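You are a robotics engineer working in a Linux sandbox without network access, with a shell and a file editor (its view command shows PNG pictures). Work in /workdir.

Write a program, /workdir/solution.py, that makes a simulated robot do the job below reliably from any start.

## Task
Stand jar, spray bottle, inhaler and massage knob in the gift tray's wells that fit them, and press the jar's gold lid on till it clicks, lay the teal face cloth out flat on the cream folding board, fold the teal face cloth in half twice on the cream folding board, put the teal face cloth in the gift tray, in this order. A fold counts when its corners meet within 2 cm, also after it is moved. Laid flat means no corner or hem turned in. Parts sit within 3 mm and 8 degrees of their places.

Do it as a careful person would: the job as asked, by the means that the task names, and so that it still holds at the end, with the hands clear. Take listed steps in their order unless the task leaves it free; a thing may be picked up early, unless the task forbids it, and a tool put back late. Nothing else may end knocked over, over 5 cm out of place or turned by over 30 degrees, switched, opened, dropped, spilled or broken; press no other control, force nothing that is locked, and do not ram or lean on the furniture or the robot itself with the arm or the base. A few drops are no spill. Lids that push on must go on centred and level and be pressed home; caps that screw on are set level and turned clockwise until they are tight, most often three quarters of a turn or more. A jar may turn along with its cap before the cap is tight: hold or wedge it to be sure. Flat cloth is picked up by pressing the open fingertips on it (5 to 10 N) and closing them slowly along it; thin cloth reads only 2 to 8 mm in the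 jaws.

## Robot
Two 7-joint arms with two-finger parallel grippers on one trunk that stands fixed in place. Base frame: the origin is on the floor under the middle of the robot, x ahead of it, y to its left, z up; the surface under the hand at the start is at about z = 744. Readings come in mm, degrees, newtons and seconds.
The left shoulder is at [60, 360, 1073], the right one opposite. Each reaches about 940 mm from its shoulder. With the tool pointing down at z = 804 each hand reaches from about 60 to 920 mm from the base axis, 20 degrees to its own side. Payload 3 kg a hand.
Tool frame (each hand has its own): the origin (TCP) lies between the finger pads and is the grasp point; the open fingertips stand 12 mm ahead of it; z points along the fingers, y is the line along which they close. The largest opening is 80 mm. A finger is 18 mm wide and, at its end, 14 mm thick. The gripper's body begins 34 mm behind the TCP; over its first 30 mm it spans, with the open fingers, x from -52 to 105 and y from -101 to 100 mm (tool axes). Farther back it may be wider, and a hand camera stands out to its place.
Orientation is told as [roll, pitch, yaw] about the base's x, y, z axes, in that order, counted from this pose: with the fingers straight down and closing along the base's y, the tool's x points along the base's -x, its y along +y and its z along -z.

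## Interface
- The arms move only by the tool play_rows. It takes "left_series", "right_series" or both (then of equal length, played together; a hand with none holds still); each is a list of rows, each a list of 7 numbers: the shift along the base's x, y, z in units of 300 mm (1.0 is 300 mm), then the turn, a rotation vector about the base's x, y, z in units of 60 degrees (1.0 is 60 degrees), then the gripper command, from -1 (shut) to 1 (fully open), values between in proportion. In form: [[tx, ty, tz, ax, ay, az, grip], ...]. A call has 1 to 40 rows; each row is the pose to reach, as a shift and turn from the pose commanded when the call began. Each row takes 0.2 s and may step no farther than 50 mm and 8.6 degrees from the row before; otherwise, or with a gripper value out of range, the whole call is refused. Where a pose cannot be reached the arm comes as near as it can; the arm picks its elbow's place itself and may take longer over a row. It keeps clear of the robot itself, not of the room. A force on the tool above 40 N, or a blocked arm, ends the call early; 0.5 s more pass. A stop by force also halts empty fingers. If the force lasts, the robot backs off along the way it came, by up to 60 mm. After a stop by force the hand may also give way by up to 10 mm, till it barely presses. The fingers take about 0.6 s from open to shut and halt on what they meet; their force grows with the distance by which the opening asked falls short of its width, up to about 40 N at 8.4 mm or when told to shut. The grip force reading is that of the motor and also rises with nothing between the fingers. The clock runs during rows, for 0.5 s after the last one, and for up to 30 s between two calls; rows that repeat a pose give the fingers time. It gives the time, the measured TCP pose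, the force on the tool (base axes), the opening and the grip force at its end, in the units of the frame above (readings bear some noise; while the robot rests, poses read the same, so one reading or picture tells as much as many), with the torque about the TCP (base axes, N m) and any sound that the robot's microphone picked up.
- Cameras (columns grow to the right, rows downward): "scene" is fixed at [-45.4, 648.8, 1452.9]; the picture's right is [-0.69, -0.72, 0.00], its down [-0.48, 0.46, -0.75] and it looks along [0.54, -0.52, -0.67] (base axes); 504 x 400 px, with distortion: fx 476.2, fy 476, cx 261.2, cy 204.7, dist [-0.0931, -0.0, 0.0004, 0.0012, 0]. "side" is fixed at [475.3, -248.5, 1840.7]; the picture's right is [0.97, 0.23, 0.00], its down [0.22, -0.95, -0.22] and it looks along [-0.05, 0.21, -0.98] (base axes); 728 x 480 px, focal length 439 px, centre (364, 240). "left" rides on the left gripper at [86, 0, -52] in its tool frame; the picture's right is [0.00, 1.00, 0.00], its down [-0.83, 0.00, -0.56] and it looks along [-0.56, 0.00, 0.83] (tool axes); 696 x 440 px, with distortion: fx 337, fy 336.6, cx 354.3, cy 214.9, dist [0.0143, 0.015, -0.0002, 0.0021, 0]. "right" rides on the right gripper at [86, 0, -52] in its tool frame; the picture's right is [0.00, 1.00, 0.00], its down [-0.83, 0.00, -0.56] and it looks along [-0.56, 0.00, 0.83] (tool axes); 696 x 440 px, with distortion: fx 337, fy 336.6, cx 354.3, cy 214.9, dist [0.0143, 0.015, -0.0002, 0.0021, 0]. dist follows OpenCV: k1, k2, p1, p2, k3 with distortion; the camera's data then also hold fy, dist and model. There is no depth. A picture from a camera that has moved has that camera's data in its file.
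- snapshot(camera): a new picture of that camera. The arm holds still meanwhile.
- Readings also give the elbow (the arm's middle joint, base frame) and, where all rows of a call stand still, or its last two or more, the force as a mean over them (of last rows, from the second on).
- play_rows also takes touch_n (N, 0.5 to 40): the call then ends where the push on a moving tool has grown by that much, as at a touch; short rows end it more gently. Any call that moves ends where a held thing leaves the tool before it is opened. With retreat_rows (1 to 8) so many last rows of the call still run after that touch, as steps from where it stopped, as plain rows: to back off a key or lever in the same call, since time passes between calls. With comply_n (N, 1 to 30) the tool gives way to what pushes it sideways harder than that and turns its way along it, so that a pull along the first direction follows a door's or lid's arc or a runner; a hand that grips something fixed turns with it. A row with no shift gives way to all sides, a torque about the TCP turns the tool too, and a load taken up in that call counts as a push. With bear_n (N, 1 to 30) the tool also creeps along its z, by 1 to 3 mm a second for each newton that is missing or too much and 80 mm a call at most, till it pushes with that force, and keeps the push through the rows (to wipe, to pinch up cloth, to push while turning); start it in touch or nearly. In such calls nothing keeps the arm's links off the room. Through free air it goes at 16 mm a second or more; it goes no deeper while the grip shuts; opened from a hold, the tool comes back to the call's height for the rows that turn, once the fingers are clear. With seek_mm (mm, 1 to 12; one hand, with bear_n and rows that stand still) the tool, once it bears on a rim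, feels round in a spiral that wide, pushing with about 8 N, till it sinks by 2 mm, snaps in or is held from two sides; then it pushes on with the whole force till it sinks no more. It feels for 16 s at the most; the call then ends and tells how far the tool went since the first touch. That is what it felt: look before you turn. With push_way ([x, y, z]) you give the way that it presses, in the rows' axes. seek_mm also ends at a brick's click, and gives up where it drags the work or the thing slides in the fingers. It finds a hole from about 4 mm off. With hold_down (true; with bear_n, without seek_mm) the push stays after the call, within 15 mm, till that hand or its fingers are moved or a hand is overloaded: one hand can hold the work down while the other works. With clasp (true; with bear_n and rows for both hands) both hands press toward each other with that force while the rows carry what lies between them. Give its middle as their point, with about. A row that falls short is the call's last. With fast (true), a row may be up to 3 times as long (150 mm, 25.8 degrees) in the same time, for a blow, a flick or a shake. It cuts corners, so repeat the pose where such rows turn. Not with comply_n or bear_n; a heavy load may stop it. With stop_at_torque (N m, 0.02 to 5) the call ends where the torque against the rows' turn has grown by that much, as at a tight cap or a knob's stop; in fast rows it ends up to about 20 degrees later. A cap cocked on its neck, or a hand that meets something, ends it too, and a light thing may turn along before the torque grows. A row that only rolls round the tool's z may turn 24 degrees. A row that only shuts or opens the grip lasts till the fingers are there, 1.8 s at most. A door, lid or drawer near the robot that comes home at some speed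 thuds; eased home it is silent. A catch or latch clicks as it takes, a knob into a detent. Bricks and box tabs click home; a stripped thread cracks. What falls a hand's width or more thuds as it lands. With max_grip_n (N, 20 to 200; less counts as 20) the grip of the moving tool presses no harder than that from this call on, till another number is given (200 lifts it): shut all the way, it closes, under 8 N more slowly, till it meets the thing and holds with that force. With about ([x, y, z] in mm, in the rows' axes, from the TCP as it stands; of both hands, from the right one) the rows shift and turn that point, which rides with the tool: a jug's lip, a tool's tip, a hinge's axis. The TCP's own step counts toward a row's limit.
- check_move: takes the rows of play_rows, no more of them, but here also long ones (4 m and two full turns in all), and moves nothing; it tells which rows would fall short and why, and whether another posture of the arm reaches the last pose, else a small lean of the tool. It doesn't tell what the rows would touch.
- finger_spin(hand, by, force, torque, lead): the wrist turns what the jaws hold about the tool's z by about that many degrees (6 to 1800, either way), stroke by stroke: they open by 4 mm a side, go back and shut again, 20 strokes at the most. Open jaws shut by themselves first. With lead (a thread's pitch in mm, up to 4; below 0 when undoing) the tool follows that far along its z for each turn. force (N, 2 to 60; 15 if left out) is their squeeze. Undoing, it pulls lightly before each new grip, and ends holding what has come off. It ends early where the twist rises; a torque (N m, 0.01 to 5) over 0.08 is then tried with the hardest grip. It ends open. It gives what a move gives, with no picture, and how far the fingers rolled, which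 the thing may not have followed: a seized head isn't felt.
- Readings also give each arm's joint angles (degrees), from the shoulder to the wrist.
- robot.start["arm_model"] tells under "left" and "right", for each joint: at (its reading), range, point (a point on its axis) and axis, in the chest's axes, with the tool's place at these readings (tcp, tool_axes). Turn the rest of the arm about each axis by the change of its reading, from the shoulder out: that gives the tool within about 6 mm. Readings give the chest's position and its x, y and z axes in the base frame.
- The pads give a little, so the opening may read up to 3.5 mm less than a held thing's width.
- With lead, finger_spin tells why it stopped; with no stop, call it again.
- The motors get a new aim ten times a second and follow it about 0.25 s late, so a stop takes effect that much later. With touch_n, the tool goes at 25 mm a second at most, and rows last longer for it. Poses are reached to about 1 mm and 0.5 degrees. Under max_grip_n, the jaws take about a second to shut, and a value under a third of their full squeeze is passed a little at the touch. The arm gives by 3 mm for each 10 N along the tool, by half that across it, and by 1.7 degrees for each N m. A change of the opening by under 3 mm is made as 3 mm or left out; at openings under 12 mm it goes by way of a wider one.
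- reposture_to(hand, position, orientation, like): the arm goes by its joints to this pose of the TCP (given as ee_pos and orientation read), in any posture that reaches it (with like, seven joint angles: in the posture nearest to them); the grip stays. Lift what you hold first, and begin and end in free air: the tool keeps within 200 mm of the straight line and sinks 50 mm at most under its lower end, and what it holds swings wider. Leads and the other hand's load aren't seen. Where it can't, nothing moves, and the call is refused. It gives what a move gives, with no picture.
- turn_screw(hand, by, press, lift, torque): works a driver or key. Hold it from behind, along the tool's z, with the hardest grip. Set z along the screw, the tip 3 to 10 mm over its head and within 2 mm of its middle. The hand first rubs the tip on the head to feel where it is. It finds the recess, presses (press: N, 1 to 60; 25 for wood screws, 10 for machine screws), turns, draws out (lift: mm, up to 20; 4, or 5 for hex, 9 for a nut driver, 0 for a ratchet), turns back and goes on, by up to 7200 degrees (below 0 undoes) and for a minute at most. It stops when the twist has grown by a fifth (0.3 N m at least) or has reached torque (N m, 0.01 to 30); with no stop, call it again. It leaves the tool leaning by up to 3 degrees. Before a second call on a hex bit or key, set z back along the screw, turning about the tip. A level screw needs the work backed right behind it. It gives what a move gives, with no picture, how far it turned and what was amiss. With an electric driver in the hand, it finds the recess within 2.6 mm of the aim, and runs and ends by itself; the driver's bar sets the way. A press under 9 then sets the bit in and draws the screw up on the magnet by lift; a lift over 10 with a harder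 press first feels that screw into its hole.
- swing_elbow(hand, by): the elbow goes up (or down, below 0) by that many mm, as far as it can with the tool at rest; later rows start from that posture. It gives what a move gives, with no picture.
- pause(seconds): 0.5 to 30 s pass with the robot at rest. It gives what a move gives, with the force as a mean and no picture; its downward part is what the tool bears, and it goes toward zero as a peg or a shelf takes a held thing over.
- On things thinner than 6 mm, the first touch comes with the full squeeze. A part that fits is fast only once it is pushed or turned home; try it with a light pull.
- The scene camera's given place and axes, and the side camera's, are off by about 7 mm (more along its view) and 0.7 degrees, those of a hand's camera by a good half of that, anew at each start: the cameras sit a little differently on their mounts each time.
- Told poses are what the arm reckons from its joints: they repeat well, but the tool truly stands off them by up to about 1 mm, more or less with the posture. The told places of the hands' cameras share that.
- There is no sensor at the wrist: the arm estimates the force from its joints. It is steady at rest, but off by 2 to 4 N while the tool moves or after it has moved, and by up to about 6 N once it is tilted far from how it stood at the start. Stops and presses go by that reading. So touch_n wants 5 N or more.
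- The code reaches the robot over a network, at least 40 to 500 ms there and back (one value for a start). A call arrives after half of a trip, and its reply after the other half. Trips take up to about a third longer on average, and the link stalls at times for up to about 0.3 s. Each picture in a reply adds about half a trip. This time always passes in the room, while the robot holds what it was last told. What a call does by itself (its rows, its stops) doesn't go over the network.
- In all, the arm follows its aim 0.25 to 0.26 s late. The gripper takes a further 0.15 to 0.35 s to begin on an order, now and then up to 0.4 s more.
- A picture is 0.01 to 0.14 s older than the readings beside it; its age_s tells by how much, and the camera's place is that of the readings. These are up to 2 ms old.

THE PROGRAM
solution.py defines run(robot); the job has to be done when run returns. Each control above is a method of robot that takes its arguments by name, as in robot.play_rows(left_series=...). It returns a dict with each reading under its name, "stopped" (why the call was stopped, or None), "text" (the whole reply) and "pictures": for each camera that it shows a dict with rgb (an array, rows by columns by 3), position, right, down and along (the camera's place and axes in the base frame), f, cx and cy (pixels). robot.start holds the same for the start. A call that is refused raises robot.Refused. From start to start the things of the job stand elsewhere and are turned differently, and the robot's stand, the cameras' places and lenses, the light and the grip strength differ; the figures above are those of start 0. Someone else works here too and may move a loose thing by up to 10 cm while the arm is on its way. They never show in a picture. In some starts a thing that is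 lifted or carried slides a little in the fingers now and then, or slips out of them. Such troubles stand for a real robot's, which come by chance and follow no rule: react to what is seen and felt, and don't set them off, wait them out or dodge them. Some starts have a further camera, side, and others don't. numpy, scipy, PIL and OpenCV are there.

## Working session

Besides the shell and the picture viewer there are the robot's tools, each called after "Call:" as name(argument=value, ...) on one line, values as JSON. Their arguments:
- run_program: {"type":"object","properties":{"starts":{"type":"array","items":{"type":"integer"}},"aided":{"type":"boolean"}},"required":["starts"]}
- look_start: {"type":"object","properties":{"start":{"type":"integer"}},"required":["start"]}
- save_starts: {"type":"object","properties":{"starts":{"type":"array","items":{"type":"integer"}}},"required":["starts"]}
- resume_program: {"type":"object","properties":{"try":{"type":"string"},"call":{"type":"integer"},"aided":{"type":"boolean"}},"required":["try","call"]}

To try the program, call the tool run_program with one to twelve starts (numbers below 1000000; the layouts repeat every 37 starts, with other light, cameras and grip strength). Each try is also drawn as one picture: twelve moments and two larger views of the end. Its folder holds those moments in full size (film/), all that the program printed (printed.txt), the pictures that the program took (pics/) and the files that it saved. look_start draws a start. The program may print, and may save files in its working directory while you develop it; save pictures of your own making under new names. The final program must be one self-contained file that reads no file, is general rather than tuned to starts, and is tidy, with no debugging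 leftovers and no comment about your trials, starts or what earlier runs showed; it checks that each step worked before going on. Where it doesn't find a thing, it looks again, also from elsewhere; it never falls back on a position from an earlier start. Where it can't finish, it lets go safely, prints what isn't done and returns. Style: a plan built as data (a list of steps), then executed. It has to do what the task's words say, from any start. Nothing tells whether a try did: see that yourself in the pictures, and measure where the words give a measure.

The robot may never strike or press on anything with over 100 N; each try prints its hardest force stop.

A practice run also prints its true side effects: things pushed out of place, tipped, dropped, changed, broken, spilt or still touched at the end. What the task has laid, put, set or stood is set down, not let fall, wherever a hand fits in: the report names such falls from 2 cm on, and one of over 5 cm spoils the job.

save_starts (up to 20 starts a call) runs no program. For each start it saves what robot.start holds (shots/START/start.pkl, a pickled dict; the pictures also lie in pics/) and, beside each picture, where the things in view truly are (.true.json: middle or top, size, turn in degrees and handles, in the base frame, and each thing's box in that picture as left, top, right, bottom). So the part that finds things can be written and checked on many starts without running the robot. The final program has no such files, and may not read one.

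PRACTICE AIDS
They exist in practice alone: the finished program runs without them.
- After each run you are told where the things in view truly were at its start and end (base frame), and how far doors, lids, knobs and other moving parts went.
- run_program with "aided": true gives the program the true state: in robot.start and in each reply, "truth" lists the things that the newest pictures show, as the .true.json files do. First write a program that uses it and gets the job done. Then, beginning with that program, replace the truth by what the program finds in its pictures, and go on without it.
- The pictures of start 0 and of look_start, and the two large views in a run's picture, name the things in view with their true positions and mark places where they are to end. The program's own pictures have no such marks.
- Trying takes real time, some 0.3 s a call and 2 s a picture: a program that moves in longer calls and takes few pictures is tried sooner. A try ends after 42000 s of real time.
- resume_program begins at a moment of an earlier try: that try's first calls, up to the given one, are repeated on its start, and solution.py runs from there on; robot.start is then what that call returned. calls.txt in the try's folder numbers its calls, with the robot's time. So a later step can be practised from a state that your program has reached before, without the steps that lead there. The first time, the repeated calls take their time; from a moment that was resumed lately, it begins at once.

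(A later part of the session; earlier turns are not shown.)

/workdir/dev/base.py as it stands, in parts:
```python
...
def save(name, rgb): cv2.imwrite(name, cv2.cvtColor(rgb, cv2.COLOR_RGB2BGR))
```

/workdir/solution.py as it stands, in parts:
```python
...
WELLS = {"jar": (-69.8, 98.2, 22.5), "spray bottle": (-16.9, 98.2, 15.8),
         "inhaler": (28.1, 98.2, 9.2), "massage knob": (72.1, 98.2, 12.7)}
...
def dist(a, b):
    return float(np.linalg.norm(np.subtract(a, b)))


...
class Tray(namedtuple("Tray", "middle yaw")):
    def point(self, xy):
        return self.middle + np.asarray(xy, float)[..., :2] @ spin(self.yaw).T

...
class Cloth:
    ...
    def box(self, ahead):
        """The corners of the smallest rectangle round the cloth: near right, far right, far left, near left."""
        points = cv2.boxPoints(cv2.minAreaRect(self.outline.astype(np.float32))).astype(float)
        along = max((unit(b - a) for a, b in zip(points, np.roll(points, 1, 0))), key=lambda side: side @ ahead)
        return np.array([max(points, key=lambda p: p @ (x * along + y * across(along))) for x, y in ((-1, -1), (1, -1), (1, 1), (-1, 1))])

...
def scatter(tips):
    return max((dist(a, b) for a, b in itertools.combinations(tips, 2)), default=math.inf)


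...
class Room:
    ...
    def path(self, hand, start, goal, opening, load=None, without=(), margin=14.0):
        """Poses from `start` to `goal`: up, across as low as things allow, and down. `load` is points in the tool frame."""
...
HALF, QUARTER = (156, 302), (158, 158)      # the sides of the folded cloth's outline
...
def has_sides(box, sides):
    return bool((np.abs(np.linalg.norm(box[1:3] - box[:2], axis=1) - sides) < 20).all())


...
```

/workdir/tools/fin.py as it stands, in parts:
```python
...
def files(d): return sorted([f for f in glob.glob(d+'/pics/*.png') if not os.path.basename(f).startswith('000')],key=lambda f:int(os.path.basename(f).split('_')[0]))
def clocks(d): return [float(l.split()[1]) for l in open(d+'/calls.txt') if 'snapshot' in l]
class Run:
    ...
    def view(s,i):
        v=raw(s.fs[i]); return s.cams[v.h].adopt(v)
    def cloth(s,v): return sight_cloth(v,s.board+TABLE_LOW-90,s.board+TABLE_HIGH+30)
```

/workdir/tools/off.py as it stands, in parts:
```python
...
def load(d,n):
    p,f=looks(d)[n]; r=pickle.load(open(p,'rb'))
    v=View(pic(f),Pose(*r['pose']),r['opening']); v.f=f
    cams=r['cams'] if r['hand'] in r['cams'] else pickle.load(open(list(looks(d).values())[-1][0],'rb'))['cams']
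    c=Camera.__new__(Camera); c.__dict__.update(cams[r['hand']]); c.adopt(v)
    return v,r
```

Call:
run_program(starts=[173,186,187,188,189,190])

```text
start 173: the program ran to its end; ended at 696 s after 311 calls; force stops 0; side effects: none; picture: runs/057_start173/film.png
truly, at the start (base frame, mm): brown gift tray middle [524.0, -317.0, 755.0], turned 89.0 degrees; green balm jar middle [634.0, 446.0, 759.0], turned 61.0 degrees; sealed spray bottle middle [579.0, 338.0, 779.0], turned 42.0 degrees; white inhaler stick middle [491.0, 289.0, 773.0], turned -38.0 degrees; wooden massage knob middle [680.0, 265.0, 769.0], turned -131.0 degrees; gold lid middle [587.0, 261.0, 748.0], turned -136.0 degrees; teal face cloth middle [398.0, 396.0, 762.0], its own corners [[504.0, 412.0, 743.0], [418.0, 335.0, 743.0], [401.0, 285.0, 743.0], [437.0, 517.0, 747.0]], 27% lying open; cream folding board top [522.0, 25.0, 744.0], turned -90.0 degrees; gift tray top [557.0, -317.0, 744.0], turned 89.0 degrees
truly, at the end (base frame, mm): brown gift tray middle [525.0, -316.0, 755.0], turned 89.0 degrees; green balm jar middle [426.0, -385.0, 763.0], turned -22.0 degrees; sealed spray bottle middle [426.0, -332.0, 783.0], turned -18.0 degrees; white inhaler stick middle [426.0, -287.0, 777.0], turned -98.0 degrees; wooden massage knob middle [428.0, -243.0, 773.0], turned 179.0 degrees; gold lid middle [427.0, -385.0, 783.0], turned 144.0 degrees; teal face cloth middle [558.0, -287.0, 758.0], its own corners [[631.0, -221.0, 749.0], [620.0, -221.0, 754.0], [629.0, -222.0, 758.0], [633.0, -224.0, 782.0]], 25% lying open; cream folding board top [522.0, 25.0, 744.0], turned -90.0 degrees; gift tray top [557.0, -317.0, 744.0], turned 89.0 degrees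; blue spray box middle [375.0, -535.0, 781.0], turned 0.0 degrees; purple roll-on box middle [379.0, -603.0, 781.0], turned 0.0 degrees; open bottle of rub middle [235.0, 636.0, 771.0], turned 51.0 degrees; open bottle of rub middle [235.0, 694.0, 771.0], turned -168.0 degrees; yellow balm box middle [375.0, -671.0, 781.0], turned 0.0 degrees; open bottle of rub middle [175.0, 636.0, 771.0], turned 4.0 degrees; open bottle of rub middle [175.0, 694.0, 771.0], turned 145.0 degrees

start 186: the program ran to its end; ended at 651 s after 308 calls; force stops 0; side effects: none; picture: runs/057_start186/film.png
truly, at the start (base frame, mm): brown gift tray middle [689.0, -291.0, 755.0], turned -91.0 degrees; green balm jar middle [891.0, 276.0, 759.0], turned -138.0 degrees; sealed spray bottle middle [798.0, 362.0, 779.0], turned -75.0 degrees; white inhaler stick middle [810.0, 261.0, 773.0], turned 42.0 degrees; wooden massage knob middle [923.0, 364.0, 769.0], turned 65.0 degrees; gold lid middle [751.0, 250.0, 748.0], turned -129.0 degrees; teal face cloth middle [579.0, 388.0, 765.0], its own corners [[666.0, 423.0, 743.0], [584.0, 329.0, 743.0], [652.0, 299.0, 743.0], [576.0, 499.0, 746.0]], 25% lying open; cream folding board top [722.0, 25.0, 744.0], turned -90.0 degrees; gift tray top [656.0, -290.0, 744.0], turned -91.0 degrees; open bottle of rub middle [435.0, 636.0, 771.0], turned 51.0 degrees; blue spray box middle [575.0, -535.0, 781.0], turned 0.0 degrees; open bottle of rub middle [375.0, 636.0, 771.0], turned 4.0 degrees
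truly, at the end (base frame, mm): brown gift tray middle [690.0, -290.0, 755.0], turned -91.0 degrees; green balm jar middle [789.0, -221.0, 763.0], turned -176.0 degrees; sealed spray bottle middle [788.0, -274.0, 783.0], turned -89.0 degrees; white inhaler stick middle [787.0, -320.0, 777.0], turned 41.0 degrees; wooden massage knob middle [786.0, -364.0, 773.0], turned -15.0 degrees; gold lid middle [789.0, -221.0, 783.0], turned -90.0 degrees; teal face cloth middle [650.0, -261.0, 756.0], its own corners [[723.0, -197.0, 752.0], [716.0, -193.0, 754.0], [719.0, -193.0, 759.0], [722.0, -194.0, 767.0]], 24% lying open; cream folding board top [722.0, 25.0, 744.0], turned -90.0 degrees; gift tray top [658.0, -289.0, 744.0], turned -91.0 degrees; open bottle of rub middle [315.0, 636.0, 771.0], turned -43.0 degrees; open bottle of rub middle [375.0, 636.0, 771.0], turned 4.0 degrees; open bottle of rub middle [435.0, 636.0, 771.0], turned 51.0 degrees; open bottle of rub middle [315.0, 694.0, 771.0], turned 98.0 degrees; open bottle of rub middle [375.0, 694.0, 771.0], turned 145.0 degrees; small blue tray middle [375.0, 665.0, 747.0], turned -90.0 degrees; open bottle of rub middle [435.0, 694.0, 771.0], turned -168.0 degrees

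start 187: the program ran to its end; ended at 740 s after 328 calls; force stops 0; side effects: none; picture: runs/057_start187/film.png
truly, at the start (base frame, mm): brown gift tray middle [509.0, -317.0, 755.0], turned -85.0 degrees; green balm jar middle [604.0, 323.0, 759.0], turned 142.0 degrees; sealed spray bottle middle [671.0, 287.0, 779.0], turned -100.0 degrees; white inhaler stick middle [621.0, 499.0, 773.0], turned -179.0 degrees; wooden massage knob middle [515.0, 321.0, 769.0], turned -15.0 degrees; gold lid middle [445.0, 233.0, 748.0], turned 8.0 degrees; teal face cloth middle [431.0, 394.0, 767.0], its own corners [[521.0, 429.0, 755.0], [444.0, 337.0, 743.0], [401.0, 282.0, 743.0], [468.0, 469.0, 743.0]], 22% lying open; cream folding board top [522.0, 25.0, 744.0], turned -90.0 degrees; gift tray top [476.0, -320.0, 744.0], turned -85.0 degrees
truly, at the end (base frame, mm): brown gift tray middle [509.0, -316.0, 755.0], turned -85.0 degrees; green balm jar middle [600.0, -237.0, 763.0], turned 102.0 degrees; sealed spray bottle middle [605.0, -290.0, 783.0], turned -26.0 degrees; white inhaler stick middle [609.0, -334.0, 777.0], turned 11.0 degrees; wooden massage knob middle [613.0, -378.0, 773.0], turned -155.0 degrees; gold lid middle [600.0, -237.0, 782.0], turned -22.0 degrees; teal face cloth middle [473.0, -291.0, 756.0], its own corners [[539.0, -216.0, 748.0], [540.0, -216.0, 755.0], [538.0, -216.0, 760.0], [539.0, -219.0, 768.0]], 25% lying open; cream folding board top [522.0, 25.0, 744.0], turned -90.0 degrees; gift tray top [477.0, -319.0, 744.0], turned -85.0 degrees; blue spray box middle [375.0, -535.0, 781.0], turned 0.0 degrees; purple roll-on box middle [379.0, -603.0, 781.0], turned 0.0 degrees; open bottle of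 rub middle [235.0, 636.0, 771.0], turned 51.0 degrees; open bottle of rub middle [235.0, 694.0, 771.0], turned -168.0 degrees; yellow balm box middle [375.0, -671.0, 781.0], turned 0.0 degrees; open bottle of rub middle [175.0, 636.0, 771.0], turned 4.0 degrees; open bottle of rub middle [175.0, 694.0, 771.0], turned 145.0 degrees

start 188: the program ran to its end; ended at 1281 s after 709 calls; force stops 0; side effects: gift inhaler on the floor; picture: runs/057_start188/film.png
truly, at the start (base frame, mm): brown gift tray middle [644.0, -245.0, 755.0], turned -75.0 degrees; green balm jar middle [847.0, 499.0, 759.0], turned -37.0 degrees; sealed spray bottle middle [818.0, 312.0, 779.0], turned 72.0 degrees; white inhaler stick middle [700.0, 519.0, 773.0], turned -82.0 degrees; wooden massage knob middle [721.0, 410.0, 769.0], turned -103.0 degrees; gold lid middle [821.0, 424.0, 748.0], turned -75.0 degrees; teal face cloth middle [533.0, 404.0, 767.0], its own corners [[615.0, 449.0, 745.0], [552.0, 344.0, 743.0], [474.0, 334.0, 774.0], [552.0, 525.0, 744.0]], 21% lying open; cream folding board top [672.0, 75.0, 744.0], turned -90.0 degrees; gift tray top [612.0, -253.0, 744.0], turned -75.0 degrees; open bottle of rub middle [385.0, 686.0, 771.0], turned 51.0 degrees
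truly, at the end (base frame, mm): brown gift tray middle [644.0, -244.0, 755.0], turned -75.0 degrees; green balm jar middle [720.0, -152.0, 763.0], turned -105.0 degrees; sealed spray bottle middle [734.0, -204.0, 783.0], turned 73.0 degrees; white inhaler stick middle [437.0, -161.0, 8.0], turned -125.0 degrees; wooden massage knob middle [721.0, 410.0, 769.0], turned -103.0 degrees; gold lid middle [821.0, 424.0, 748.0], turned -75.0 degrees; teal face cloth middle [533.0, 404.0, 767.0], its own corners [[615.0, 449.0, 745.0], [552.0, 344.0, 743.0], [474.0, 334.0, 774.0], [552.0, 525.0, 744.0]], 21% lying open; cream folding board top [672.0, 75.0, 744.0], turned -90.0 degrees; gift tray top [612.0, -253.0, 744.0], turned -75.0 degrees; open bottle of rub middle [325.0, 686.0, 771.0], turned 4.0 degrees; open bottle of rub middle [385.0, 686.0, 771.0], turned 51.0 degrees; open bottle of rub middle [265.0, 686.0, 771.0], turned -43.0 degrees; blue spray box middle [525.0, -485.0, 781.0], turned 0.0 degrees; open bottle of rub middle [325.0, 744.0, 771.0], turned 145.0 degrees; purple roll-on box middle [529.0, -553.0, 781.0], turned 0.0 degrees; open bottle of rub middle [385.0, 744.0, 771.0], turned -168.0 degrees
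Could not stand the inhaler in its well: the inhaler was not found
Could not stand the inhaler in its well: the inhaler was not found
Could not stand the inhaler in its well: the inhaler was not found
Could not stand the inhaler in its well: the inhaler was not found
Could not stand the inhaler in its well: the inhaler was not found
Could not stand the inhaler in its well: the inhaler was not found
Could not stand the inhaler in its well: the inhaler was not found
Could not stand the inhaler in its well: the inhaler was not found
Could not stand the inhaler in its well: the inhaler was not found
Could not stand the inhaler in its well: the inhaler was not found
Could not stand the inhaler in its well: the inhaler was not found
Could not stand the inhaler in its well: the inhaler was not found
Could not stand the inhaler in its well: the inhaler was not found
Could not stand the inhaler in its well: the inhaler was not found
Could not stand the inhaler in its well: the inhaler was not found
Not done: stand the inhaler in its well; stand the massage knob in its well; set the gold lid on the jar; press the lid till it clicks; check the things in the tray; lay the face cloth out flat on the board; fold the face cloth in half; fold it in half again; put it in the gift tray; even out its edges against the tray's wall; check the things in the tray once more

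start 189: the program ran to its end; ended at 548 s after 244 calls; force stops 0; side effects: none; picture: runs/057_start189/film.png
truly, at the start (base frame, mm): brown gift tray middle [638.0, -138.0, 755.0], turned -89.0 degrees; green balm jar middle [778.0, 421.0, 759.0], turned -141.0 degrees; sealed spray bottle middle [646.0, 400.0, 779.0], turned -91.0 degrees; white inhaler stick middle [613.0, 451.0, 773.0], turned -20.0 degrees; wooden massage knob middle [763.0, 569.0, 769.0], turned -160.0 degrees; gold lid middle [764.0, 498.0, 748.0], turned 99.0 degrees; teal face cloth middle [532.0, 540.0, 764.0], its own corners [[614.0, 592.0, 756.0], [550.0, 469.0, 744.0], [522.0, 406.0, 765.0], [566.0, 656.0, 743.0]], 25% lying open; cream folding board top [622.0, 175.0, 744.0], turned -90.0 degrees; gift tray top [606.0, -138.0, 744.0], turned -89.0 degrees; small blue tray middle [275.0, 815.0, 747.0], turned -90.0 degrees
truly, at the end (base frame, mm): brown gift tray middle [639.0, -137.0, 755.0], turned -89.0 degrees; green balm jar middle [736.0, -66.0, 763.0], turned -140.0 degrees; sealed spray bottle middle [737.0, -118.0, 783.0], turned -141.0 degrees; white inhaler stick middle [738.0, -164.0, 777.0], turned -170.0 degrees; wooden massage knob middle [739.0, -209.0, 773.0], turned 150.0 degrees; gold lid middle [736.0, -66.0, 782.0], turned 39.0 degrees; teal face cloth middle [604.0, -110.0, 757.0], its own corners [[671.0, -40.0, 761.0], [673.0, -44.0, 769.0], [678.0, -44.0, 747.0], [672.0, -40.0, 753.0]], 25% lying open; cream folding board top [622.0, 175.0, 744.0], turned -90.0 degrees; gift tray top [607.0, -138.0, 744.0], turned -89.0 degrees; yellow balm box middle [475.0, -521.0, 781.0], turned 0.0 degrees; purple roll-on box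 middle [479.0, -453.0, 781.0], turned 0.0 degrees; blue spray box middle [475.0, -385.0, 781.0], turned 0.0 degrees; red inhaler box middle [479.0, -589.0, 781.0], turned 0.0 degrees; small brown order carton left bottom flap middle [423.0, -740.0, 748.0], turned to 0.0 degrees (shut 90.0, open 0.0)
truly, parts that move: small brown order carton left bottom flap turns from 90 (shut) to 0 (open) degrees: 0 at the start, 0 to 0 on the way, 0 at the end

start 190: the program ran to its end; ended at 650 s after 298 calls; force stops 0; side effects: none; picture: runs/057_start190/film.png
truly, at the start (base frame, mm): brown gift tray middle [678.0, -305.0, 755.0], turned -101.0 degrees; green balm jar middle [840.0, 355.0, 759.0], turned -98.0 degrees; sealed spray bottle middle [765.0, 396.0, 779.0], turned -171.0 degrees; white inhaler stick middle [895.0, 244.0, 773.0], turned 56.0 degrees; wooden massage knob middle [907.0, 388.0, 769.0], turned -42.0 degrees; gold lid middle [576.0, 243.0, 748.0], turned 84.0 degrees; teal face cloth middle [584.0, 414.0, 766.0], its own corners [[671.0, 453.0, 749.0], [600.0, 347.0, 743.0], [576.0, 381.0, 792.0], [594.0, 519.0, 744.0]], 22% lying open; cream folding board top [722.0, 25.0, 744.0], turned -90.0 degrees; gift tray top [646.0, -299.0, 744.0], turned -101.0 degrees; open bottle of rub middle [435.0, 636.0, 771.0], turned 51.0 degrees; open bottle of rub middle [375.0, 636.0, 771.0], turned 4.0 degrees
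truly, at the end (base frame, mm): brown gift tray middle [679.0, -305.0, 755.0], turned -101.0 degrees; green balm jar middle [788.0, -254.0, 763.0], turned -174.0 degrees; sealed spray bottle middle [777.0, -307.0, 783.0], turned 169.0 degrees; white inhaler stick middle [770.0, -351.0, 777.0], turned 46.0 degrees; wooden massage knob middle [761.0, -394.0, 773.0], turned -172.0 degrees; gold lid middle [788.0, -254.0, 782.0], turned 64.0 degrees; teal face cloth middle [637.0, -331.0, 759.0], its own corners [[691.0, -406.0, 765.0], [691.0, -406.0, 756.0], [694.0, -405.0, 748.0], [694.0, -389.0, 797.0]], 24% lying open; cream folding board top [722.0, 25.0, 744.0], turned -90.0 degrees; gift tray top [647.0, -298.0, 744.0], turned -101.0 degrees; open bottle of rub middle [315.0, 636.0, 771.0], turned -43.0 degrees; open bottle of rub middle [375.0, 636.0, 771.0], turned 4.0 degrees; open bottle of rub middle [435.0, 636.0, 771.0], turned 51.0 degrees; open bottle of rub middle [315.0, 694.0, 771.0], turned 98.0 degrees; small blue tray middle [375.0, 665.0, 747.0], turned -90.0 degrees; blue spray box middle [575.0, -535.0, 781.0], turned 0.0 degrees; purple roll-on box middle [579.0, -603.0, 781.0], turned 0.0 degrees
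```

```bash
cd /workdir; cmp solution.py scratch/final_v3.py && echo same_as_v3; cmp solution.py runs/057_start188/solution.py && echo same_as_run; sed -n 55,135p runs/057_start188/calls.txt | awk '{printf "%s:%s%s ", $1,$2,($4=="snapshot"?"*":"")} END {print ""}'; ls runs/057_start188/pics | grep png | sed -n 5,48p | tr '\n' ' '; ls runs/057_start190/pics | grep png | tail -6
```

```text
same_as_v3
same_as_run
55:100.1* 56:103.5 57:103.7* 58:105.4 59:107.4 60:108.7 61:110.0 62:110.5* 63:111.8 64:115.2 65:115.4* 66:122.8 67:126.5 68:126.7* 69:128.3 70:130.4 71:131.8 72:132.0* 73:135.2 74:136.6 75:138.0 76:139.4 77:141.6 78:141.8* 79:148.7 80:148.9* 81:160.1 82:160.3* 83:161.9 84:163.4 85:164.8 86:165.1* 87:169.9 88:171.2 89:172.6 90:173.7 91:178.1 92:181.9 93:182.2* 94:183.7 95:183.9* 96:185.9 97:186.1* 98:188.8 99:189.0* 100:192.6 101:196.2 102:196.4* 103:200.4 104:204.1 105:204.3* 106:208.2 107:212.4 108:212.6* 109:215.5 110:215.7* 111:217.9 112:218.1* 113:222.2 114:226.1 115:226.3* 116:227.7 117:227.9* 118:230.2 119:230.4* 120:232.7 121:232.9* 122:236.6 123:240.2 124:240.5* 125:244.5 126:248.4 127:248.6* 128:253.3 129:257.6 130:257.9* 131:260.9 132:261.2* 133:263.5 134:263.8* 135:266.5 
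002_left.png 003_right.png 007_right.png 009_right.png 013_left.png 016_left.png 019_left.png 022_left.png 026_left.png 030_left.png 033_left.png 041_left.png 044_left.png 047_left.png 052_left.png 054_left.png 065_right.png 070_right.png 073_right.png 079_right.png 082_right.png 086_left.png 091_left.png 098_left.png 101_left.png 104_left.png 108_left.png 117_right.png 119_right.png 121_right.png 123_right.png 127_left.png 131_right.png 134_left.png 137_left.png 139_left.png 142_right.png 145_right.png 147_right.png 149_right.png 153_left.png 156_right.png 160_left.png 162_left.png 320_right.png
330_left.png
333_right.png
335_right.png
337_right.png
339_right.png
```

View /workdir/runs/057_start190/film.png

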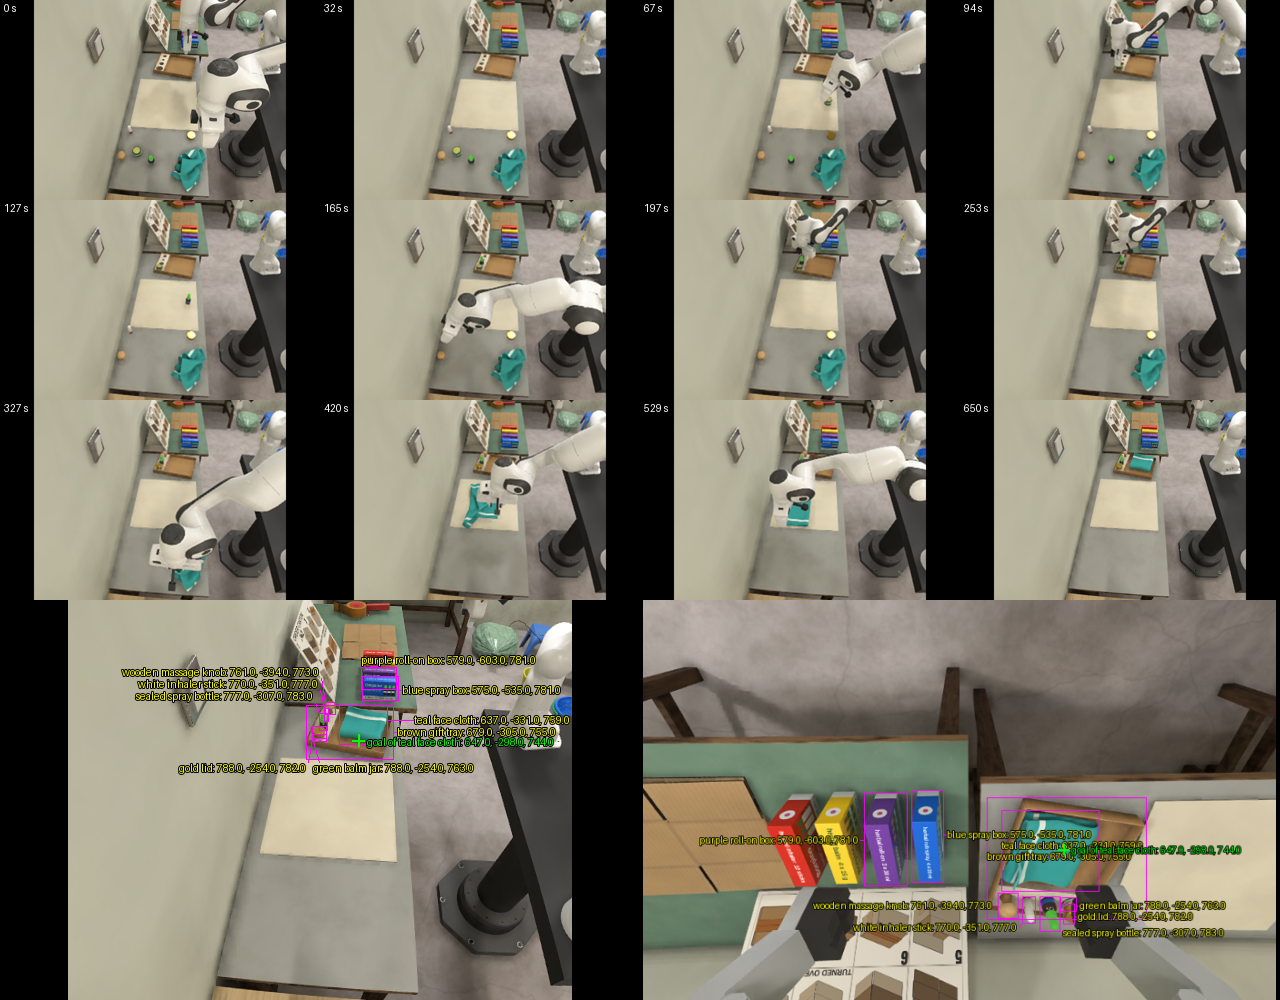

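```bash
cd /workdir; python3 - <<'E'
from PIL import Image, ImageDraw
fs=[('188','104_left'),('188','108_left'),('188','117_right'),('188','119_right'),('190','333_right'),('190','337_right')]
W=Image.new('RGB',(696*2,440*3))
for k,(s,f) in enumerate(fs):
    im=Image.open(f'runs/057_start{s}/pics/{f}.png').convert('RGB'); ImageDraw.Draw(im).text((5,5),s+' '+f,fill=(255,0,0)); W.paste(im,(696*(k%2),440*(k//2)))
W.save('scratch/m188.png')
E
ls runs/057_start188/film
```

```text
00_0s.png
01_40s.png
02_90s.png
03_138s.png
04_204s.png
05_282s.png
06_444s.png
07_619s.png
08_764s.png
09_894s.png
10_1105s.png
11_1281s.png
```

View /workdir/scratch/m188.png

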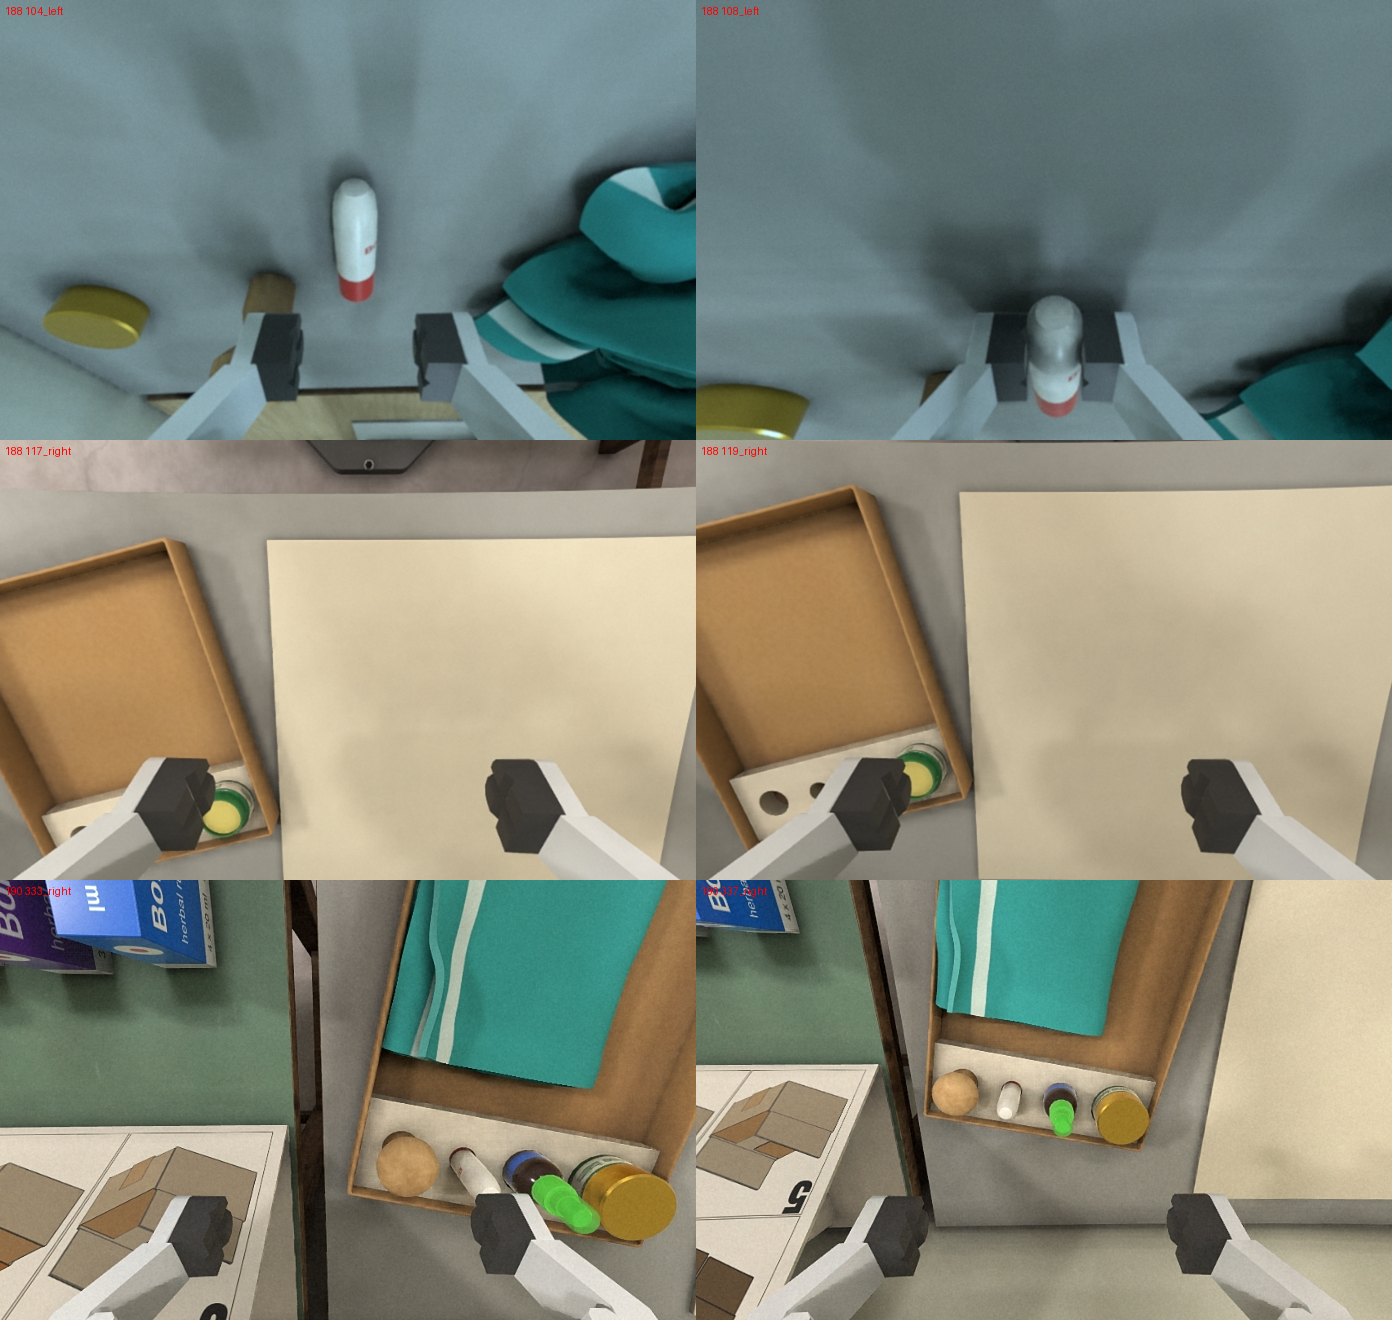

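```bash
cd /workdir; cat > scratch/t143.py <<'E'
import sys; sys.path.insert(0,'/workdir/tools')
from fin import *
import itertools
T={169:((567,-107),-98,[(674,-51),(665,-104),(659,-149),(653,-191)],[[619,-16,752],[619,-16,758],[623,-25,772],[619,-17,747]]),
170:((713,-237),-87,[(807,-163),(810,-215),(812,-260),(813,-304)],[[741,-139,748],[735,-138,761],[742,-144,768],[727,-138,747]]),
171:((566,-191),-86,[(659,-114),(663,-167),(666,-211),(669,-255)],[[593,-91,759],[595,-91,753],[594,-91,747],[595,-95,766]]),
172:((612,-91),-90,[(709,-20),(709,-74),(709,-118),(710,-162)],[[655,7,747],[652,2,765],[655,5,760],[650,6,752]]),
173:((525,-316),89,[(426,-385),(426,-332),(426,-287),(428,-243)],[[631,-221,749],[620,-221,754],[629,-222,758],[633,-224,782]]),
186:((690,-290),-91,[(789,-221),(788,-274),(787,-320),(786,-364)],[[723,-197,752],[716,-193,754],[719,-193,759],[722,-194,767]]),
187:((509,-316),-85,[(600,-237),(605,-290),(609,-334),(613,-378)],[[539,-216,748],[540,-216,755],[538,-216,760],[539,-219,768]]),
189:((639,-137),-89,[(736,-66),(737,-118),(738,-164),(739,-209)],[[671,-40,761],[673,-44,769],[678,-44,747],[672,-40,753]]),
190:((679,-305),-101,[(788,-254),(777,-307),(770,-351),(761,-394)],[[691,-406,765],[691,-406,756],[694,-405,748],[694,-389,797]])}
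for s,(m,yaw,P,C) in T.items():
    tr=Tray(np.array(m,float),yaw); C=np.array(C,float); C=C[C[:,2].argsort()]
    off=[dist(tr.point(WELLS[n]),p) for n,p in zip(WELLS,P)]
    r=Run(f'{"055" if s<173 else "057"}_start{s}')
    Z=[json.load(open(f[:-4]+'.json'))['position'][2] for f in r.fs]
    searches=[round(r.t[i]) for i,z in enumerate(Z) if abs(z-1040)<1.6 and i>6 and i<len(r.t)]
    kinds=''
    for i in range(20,len(Z)-1):
        if Z[i]>1150 and Z[i+1]<1020:
            cl=r.cloth(r.view(i))
            if cl and (np.abs(cl.box((1,0)).mean(0)-r.board)<150).all():
                b=cl.box((1,0)); kinds+='Q' if has_sides(b,QUARTER) else 'H' if has_sides(b,HALF) else ''
    print(s,'wells off max %.1f'%max(off),'above %.0f'%scatter(list(C[:,:2])),'straight %.0f'%scatter(list(C)),'layer to layer %.0f'%max(dist(a,b) for a,b in zip(C,C[1:])),'folds',kinds,'searches at',searches,flush=True)
E
timeout 400 python3 scratch/t143.py; python3 -m pyflakes solution.py; grep -n "open(\|DBG\|truth\|pickle" solution.py
```

```text
169 wells off max 1.6 above 10 straight 27 layer to layer 17 folds HHQHQ searches at []
170 wells off max 1.8 above 16 straight 26 layer to layer 14 folds HQHHQ searches at [179, 269]
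171 wells off max 1.2 above 4 straight 19 layer to layer 8 folds HQHQ searches at [82, 126, 190, 235, 344]
172 wells off max 1.7 above 6 straight 19 layer to layer 9 folds HQHQHHQ searches at []
173 wells off max 1.5 above 13 straight 33 layer to layer 24 folds HQ searches at []
186 wells off max 1.0 above 8 straight 15 layer to layer 9 folds HQ searches at []
187 wells off max 1.5 above 3 straight 20 layer to layer 9 folds HQ searches at [74, 115, 169]
189 wells off max 1.7 above 8 straight 23 layer to layer 9 folds HQ searches at []
190 wells off max 1.6 above 17 straight 52 layer to layer 36 folds HQ searches at [645]
python3.13: No module named pyflakes
```

```bash
cd /workdir; cat > scratch/t144.py <<'E'
import sys; sys.path.insert(0,'/workdir/tools')
from fin import *
from PIL import Image, ImageDraw
rows=[]
for name,ts in (('055_start170',(179,269)),('055_start171',(82,126,190,235,344)),('057_start187',(74,115,169))):
    d='/workdir/runs/'+name; fs=files(d); t=np.array(clocks(d))
    for x in ts:
        i=int(np.abs(t-x).argmin()); rows.append([(name[-3:],fs[j],t[j]) for j in (i-1,i)])
W=Image.new('RGB',(400*4,253*5))
for k,(s,f,t) in enumerate(sum(rows,[])):
    im=Image.open(f).convert('RGB').resize((400,253)); ImageDraw.Draw(im).text((4,4),f'{s} {t:.0f}s',fill=(255,0,0)); W.paste(im,(400*(k%4),253*(k//4)))
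W.save('scratch/searches.png')
E
python3 scratch/t144.py
```

```text
(no output)
```

View /workdir/scratch/searches.png

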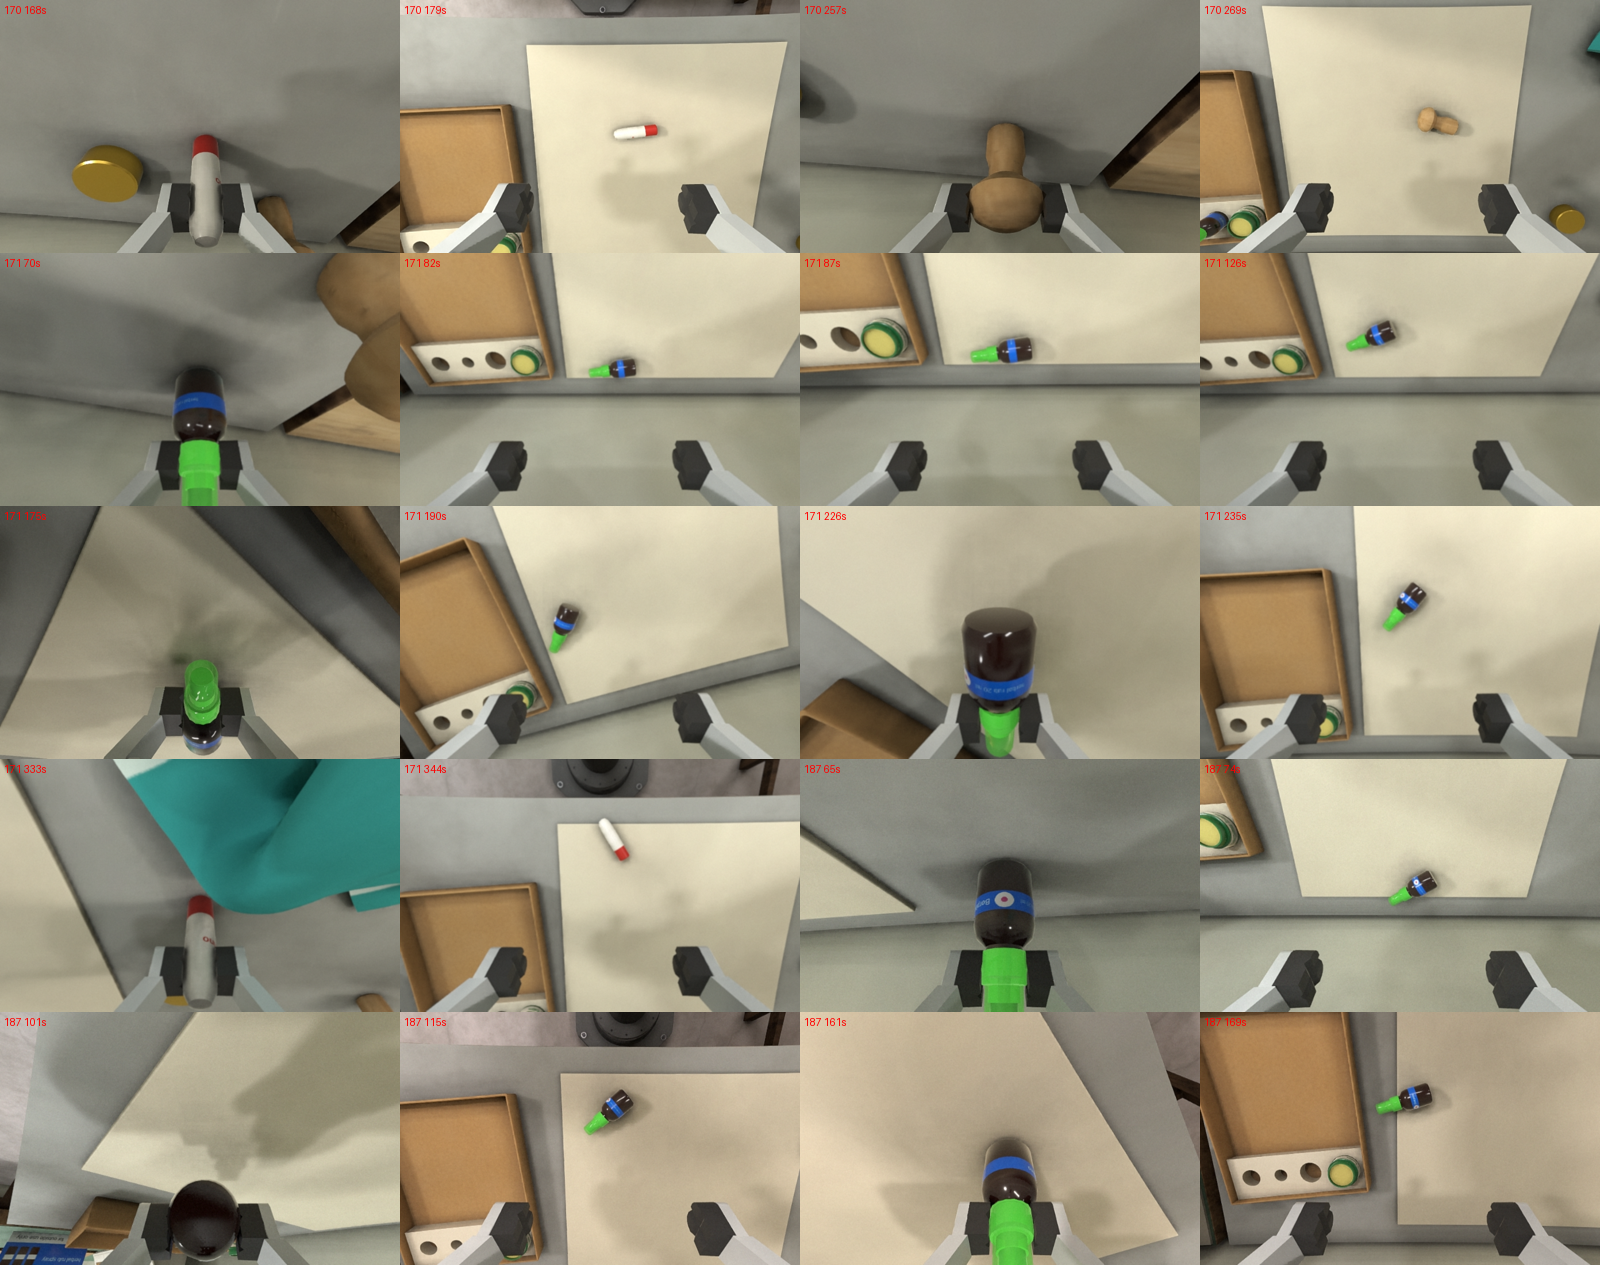

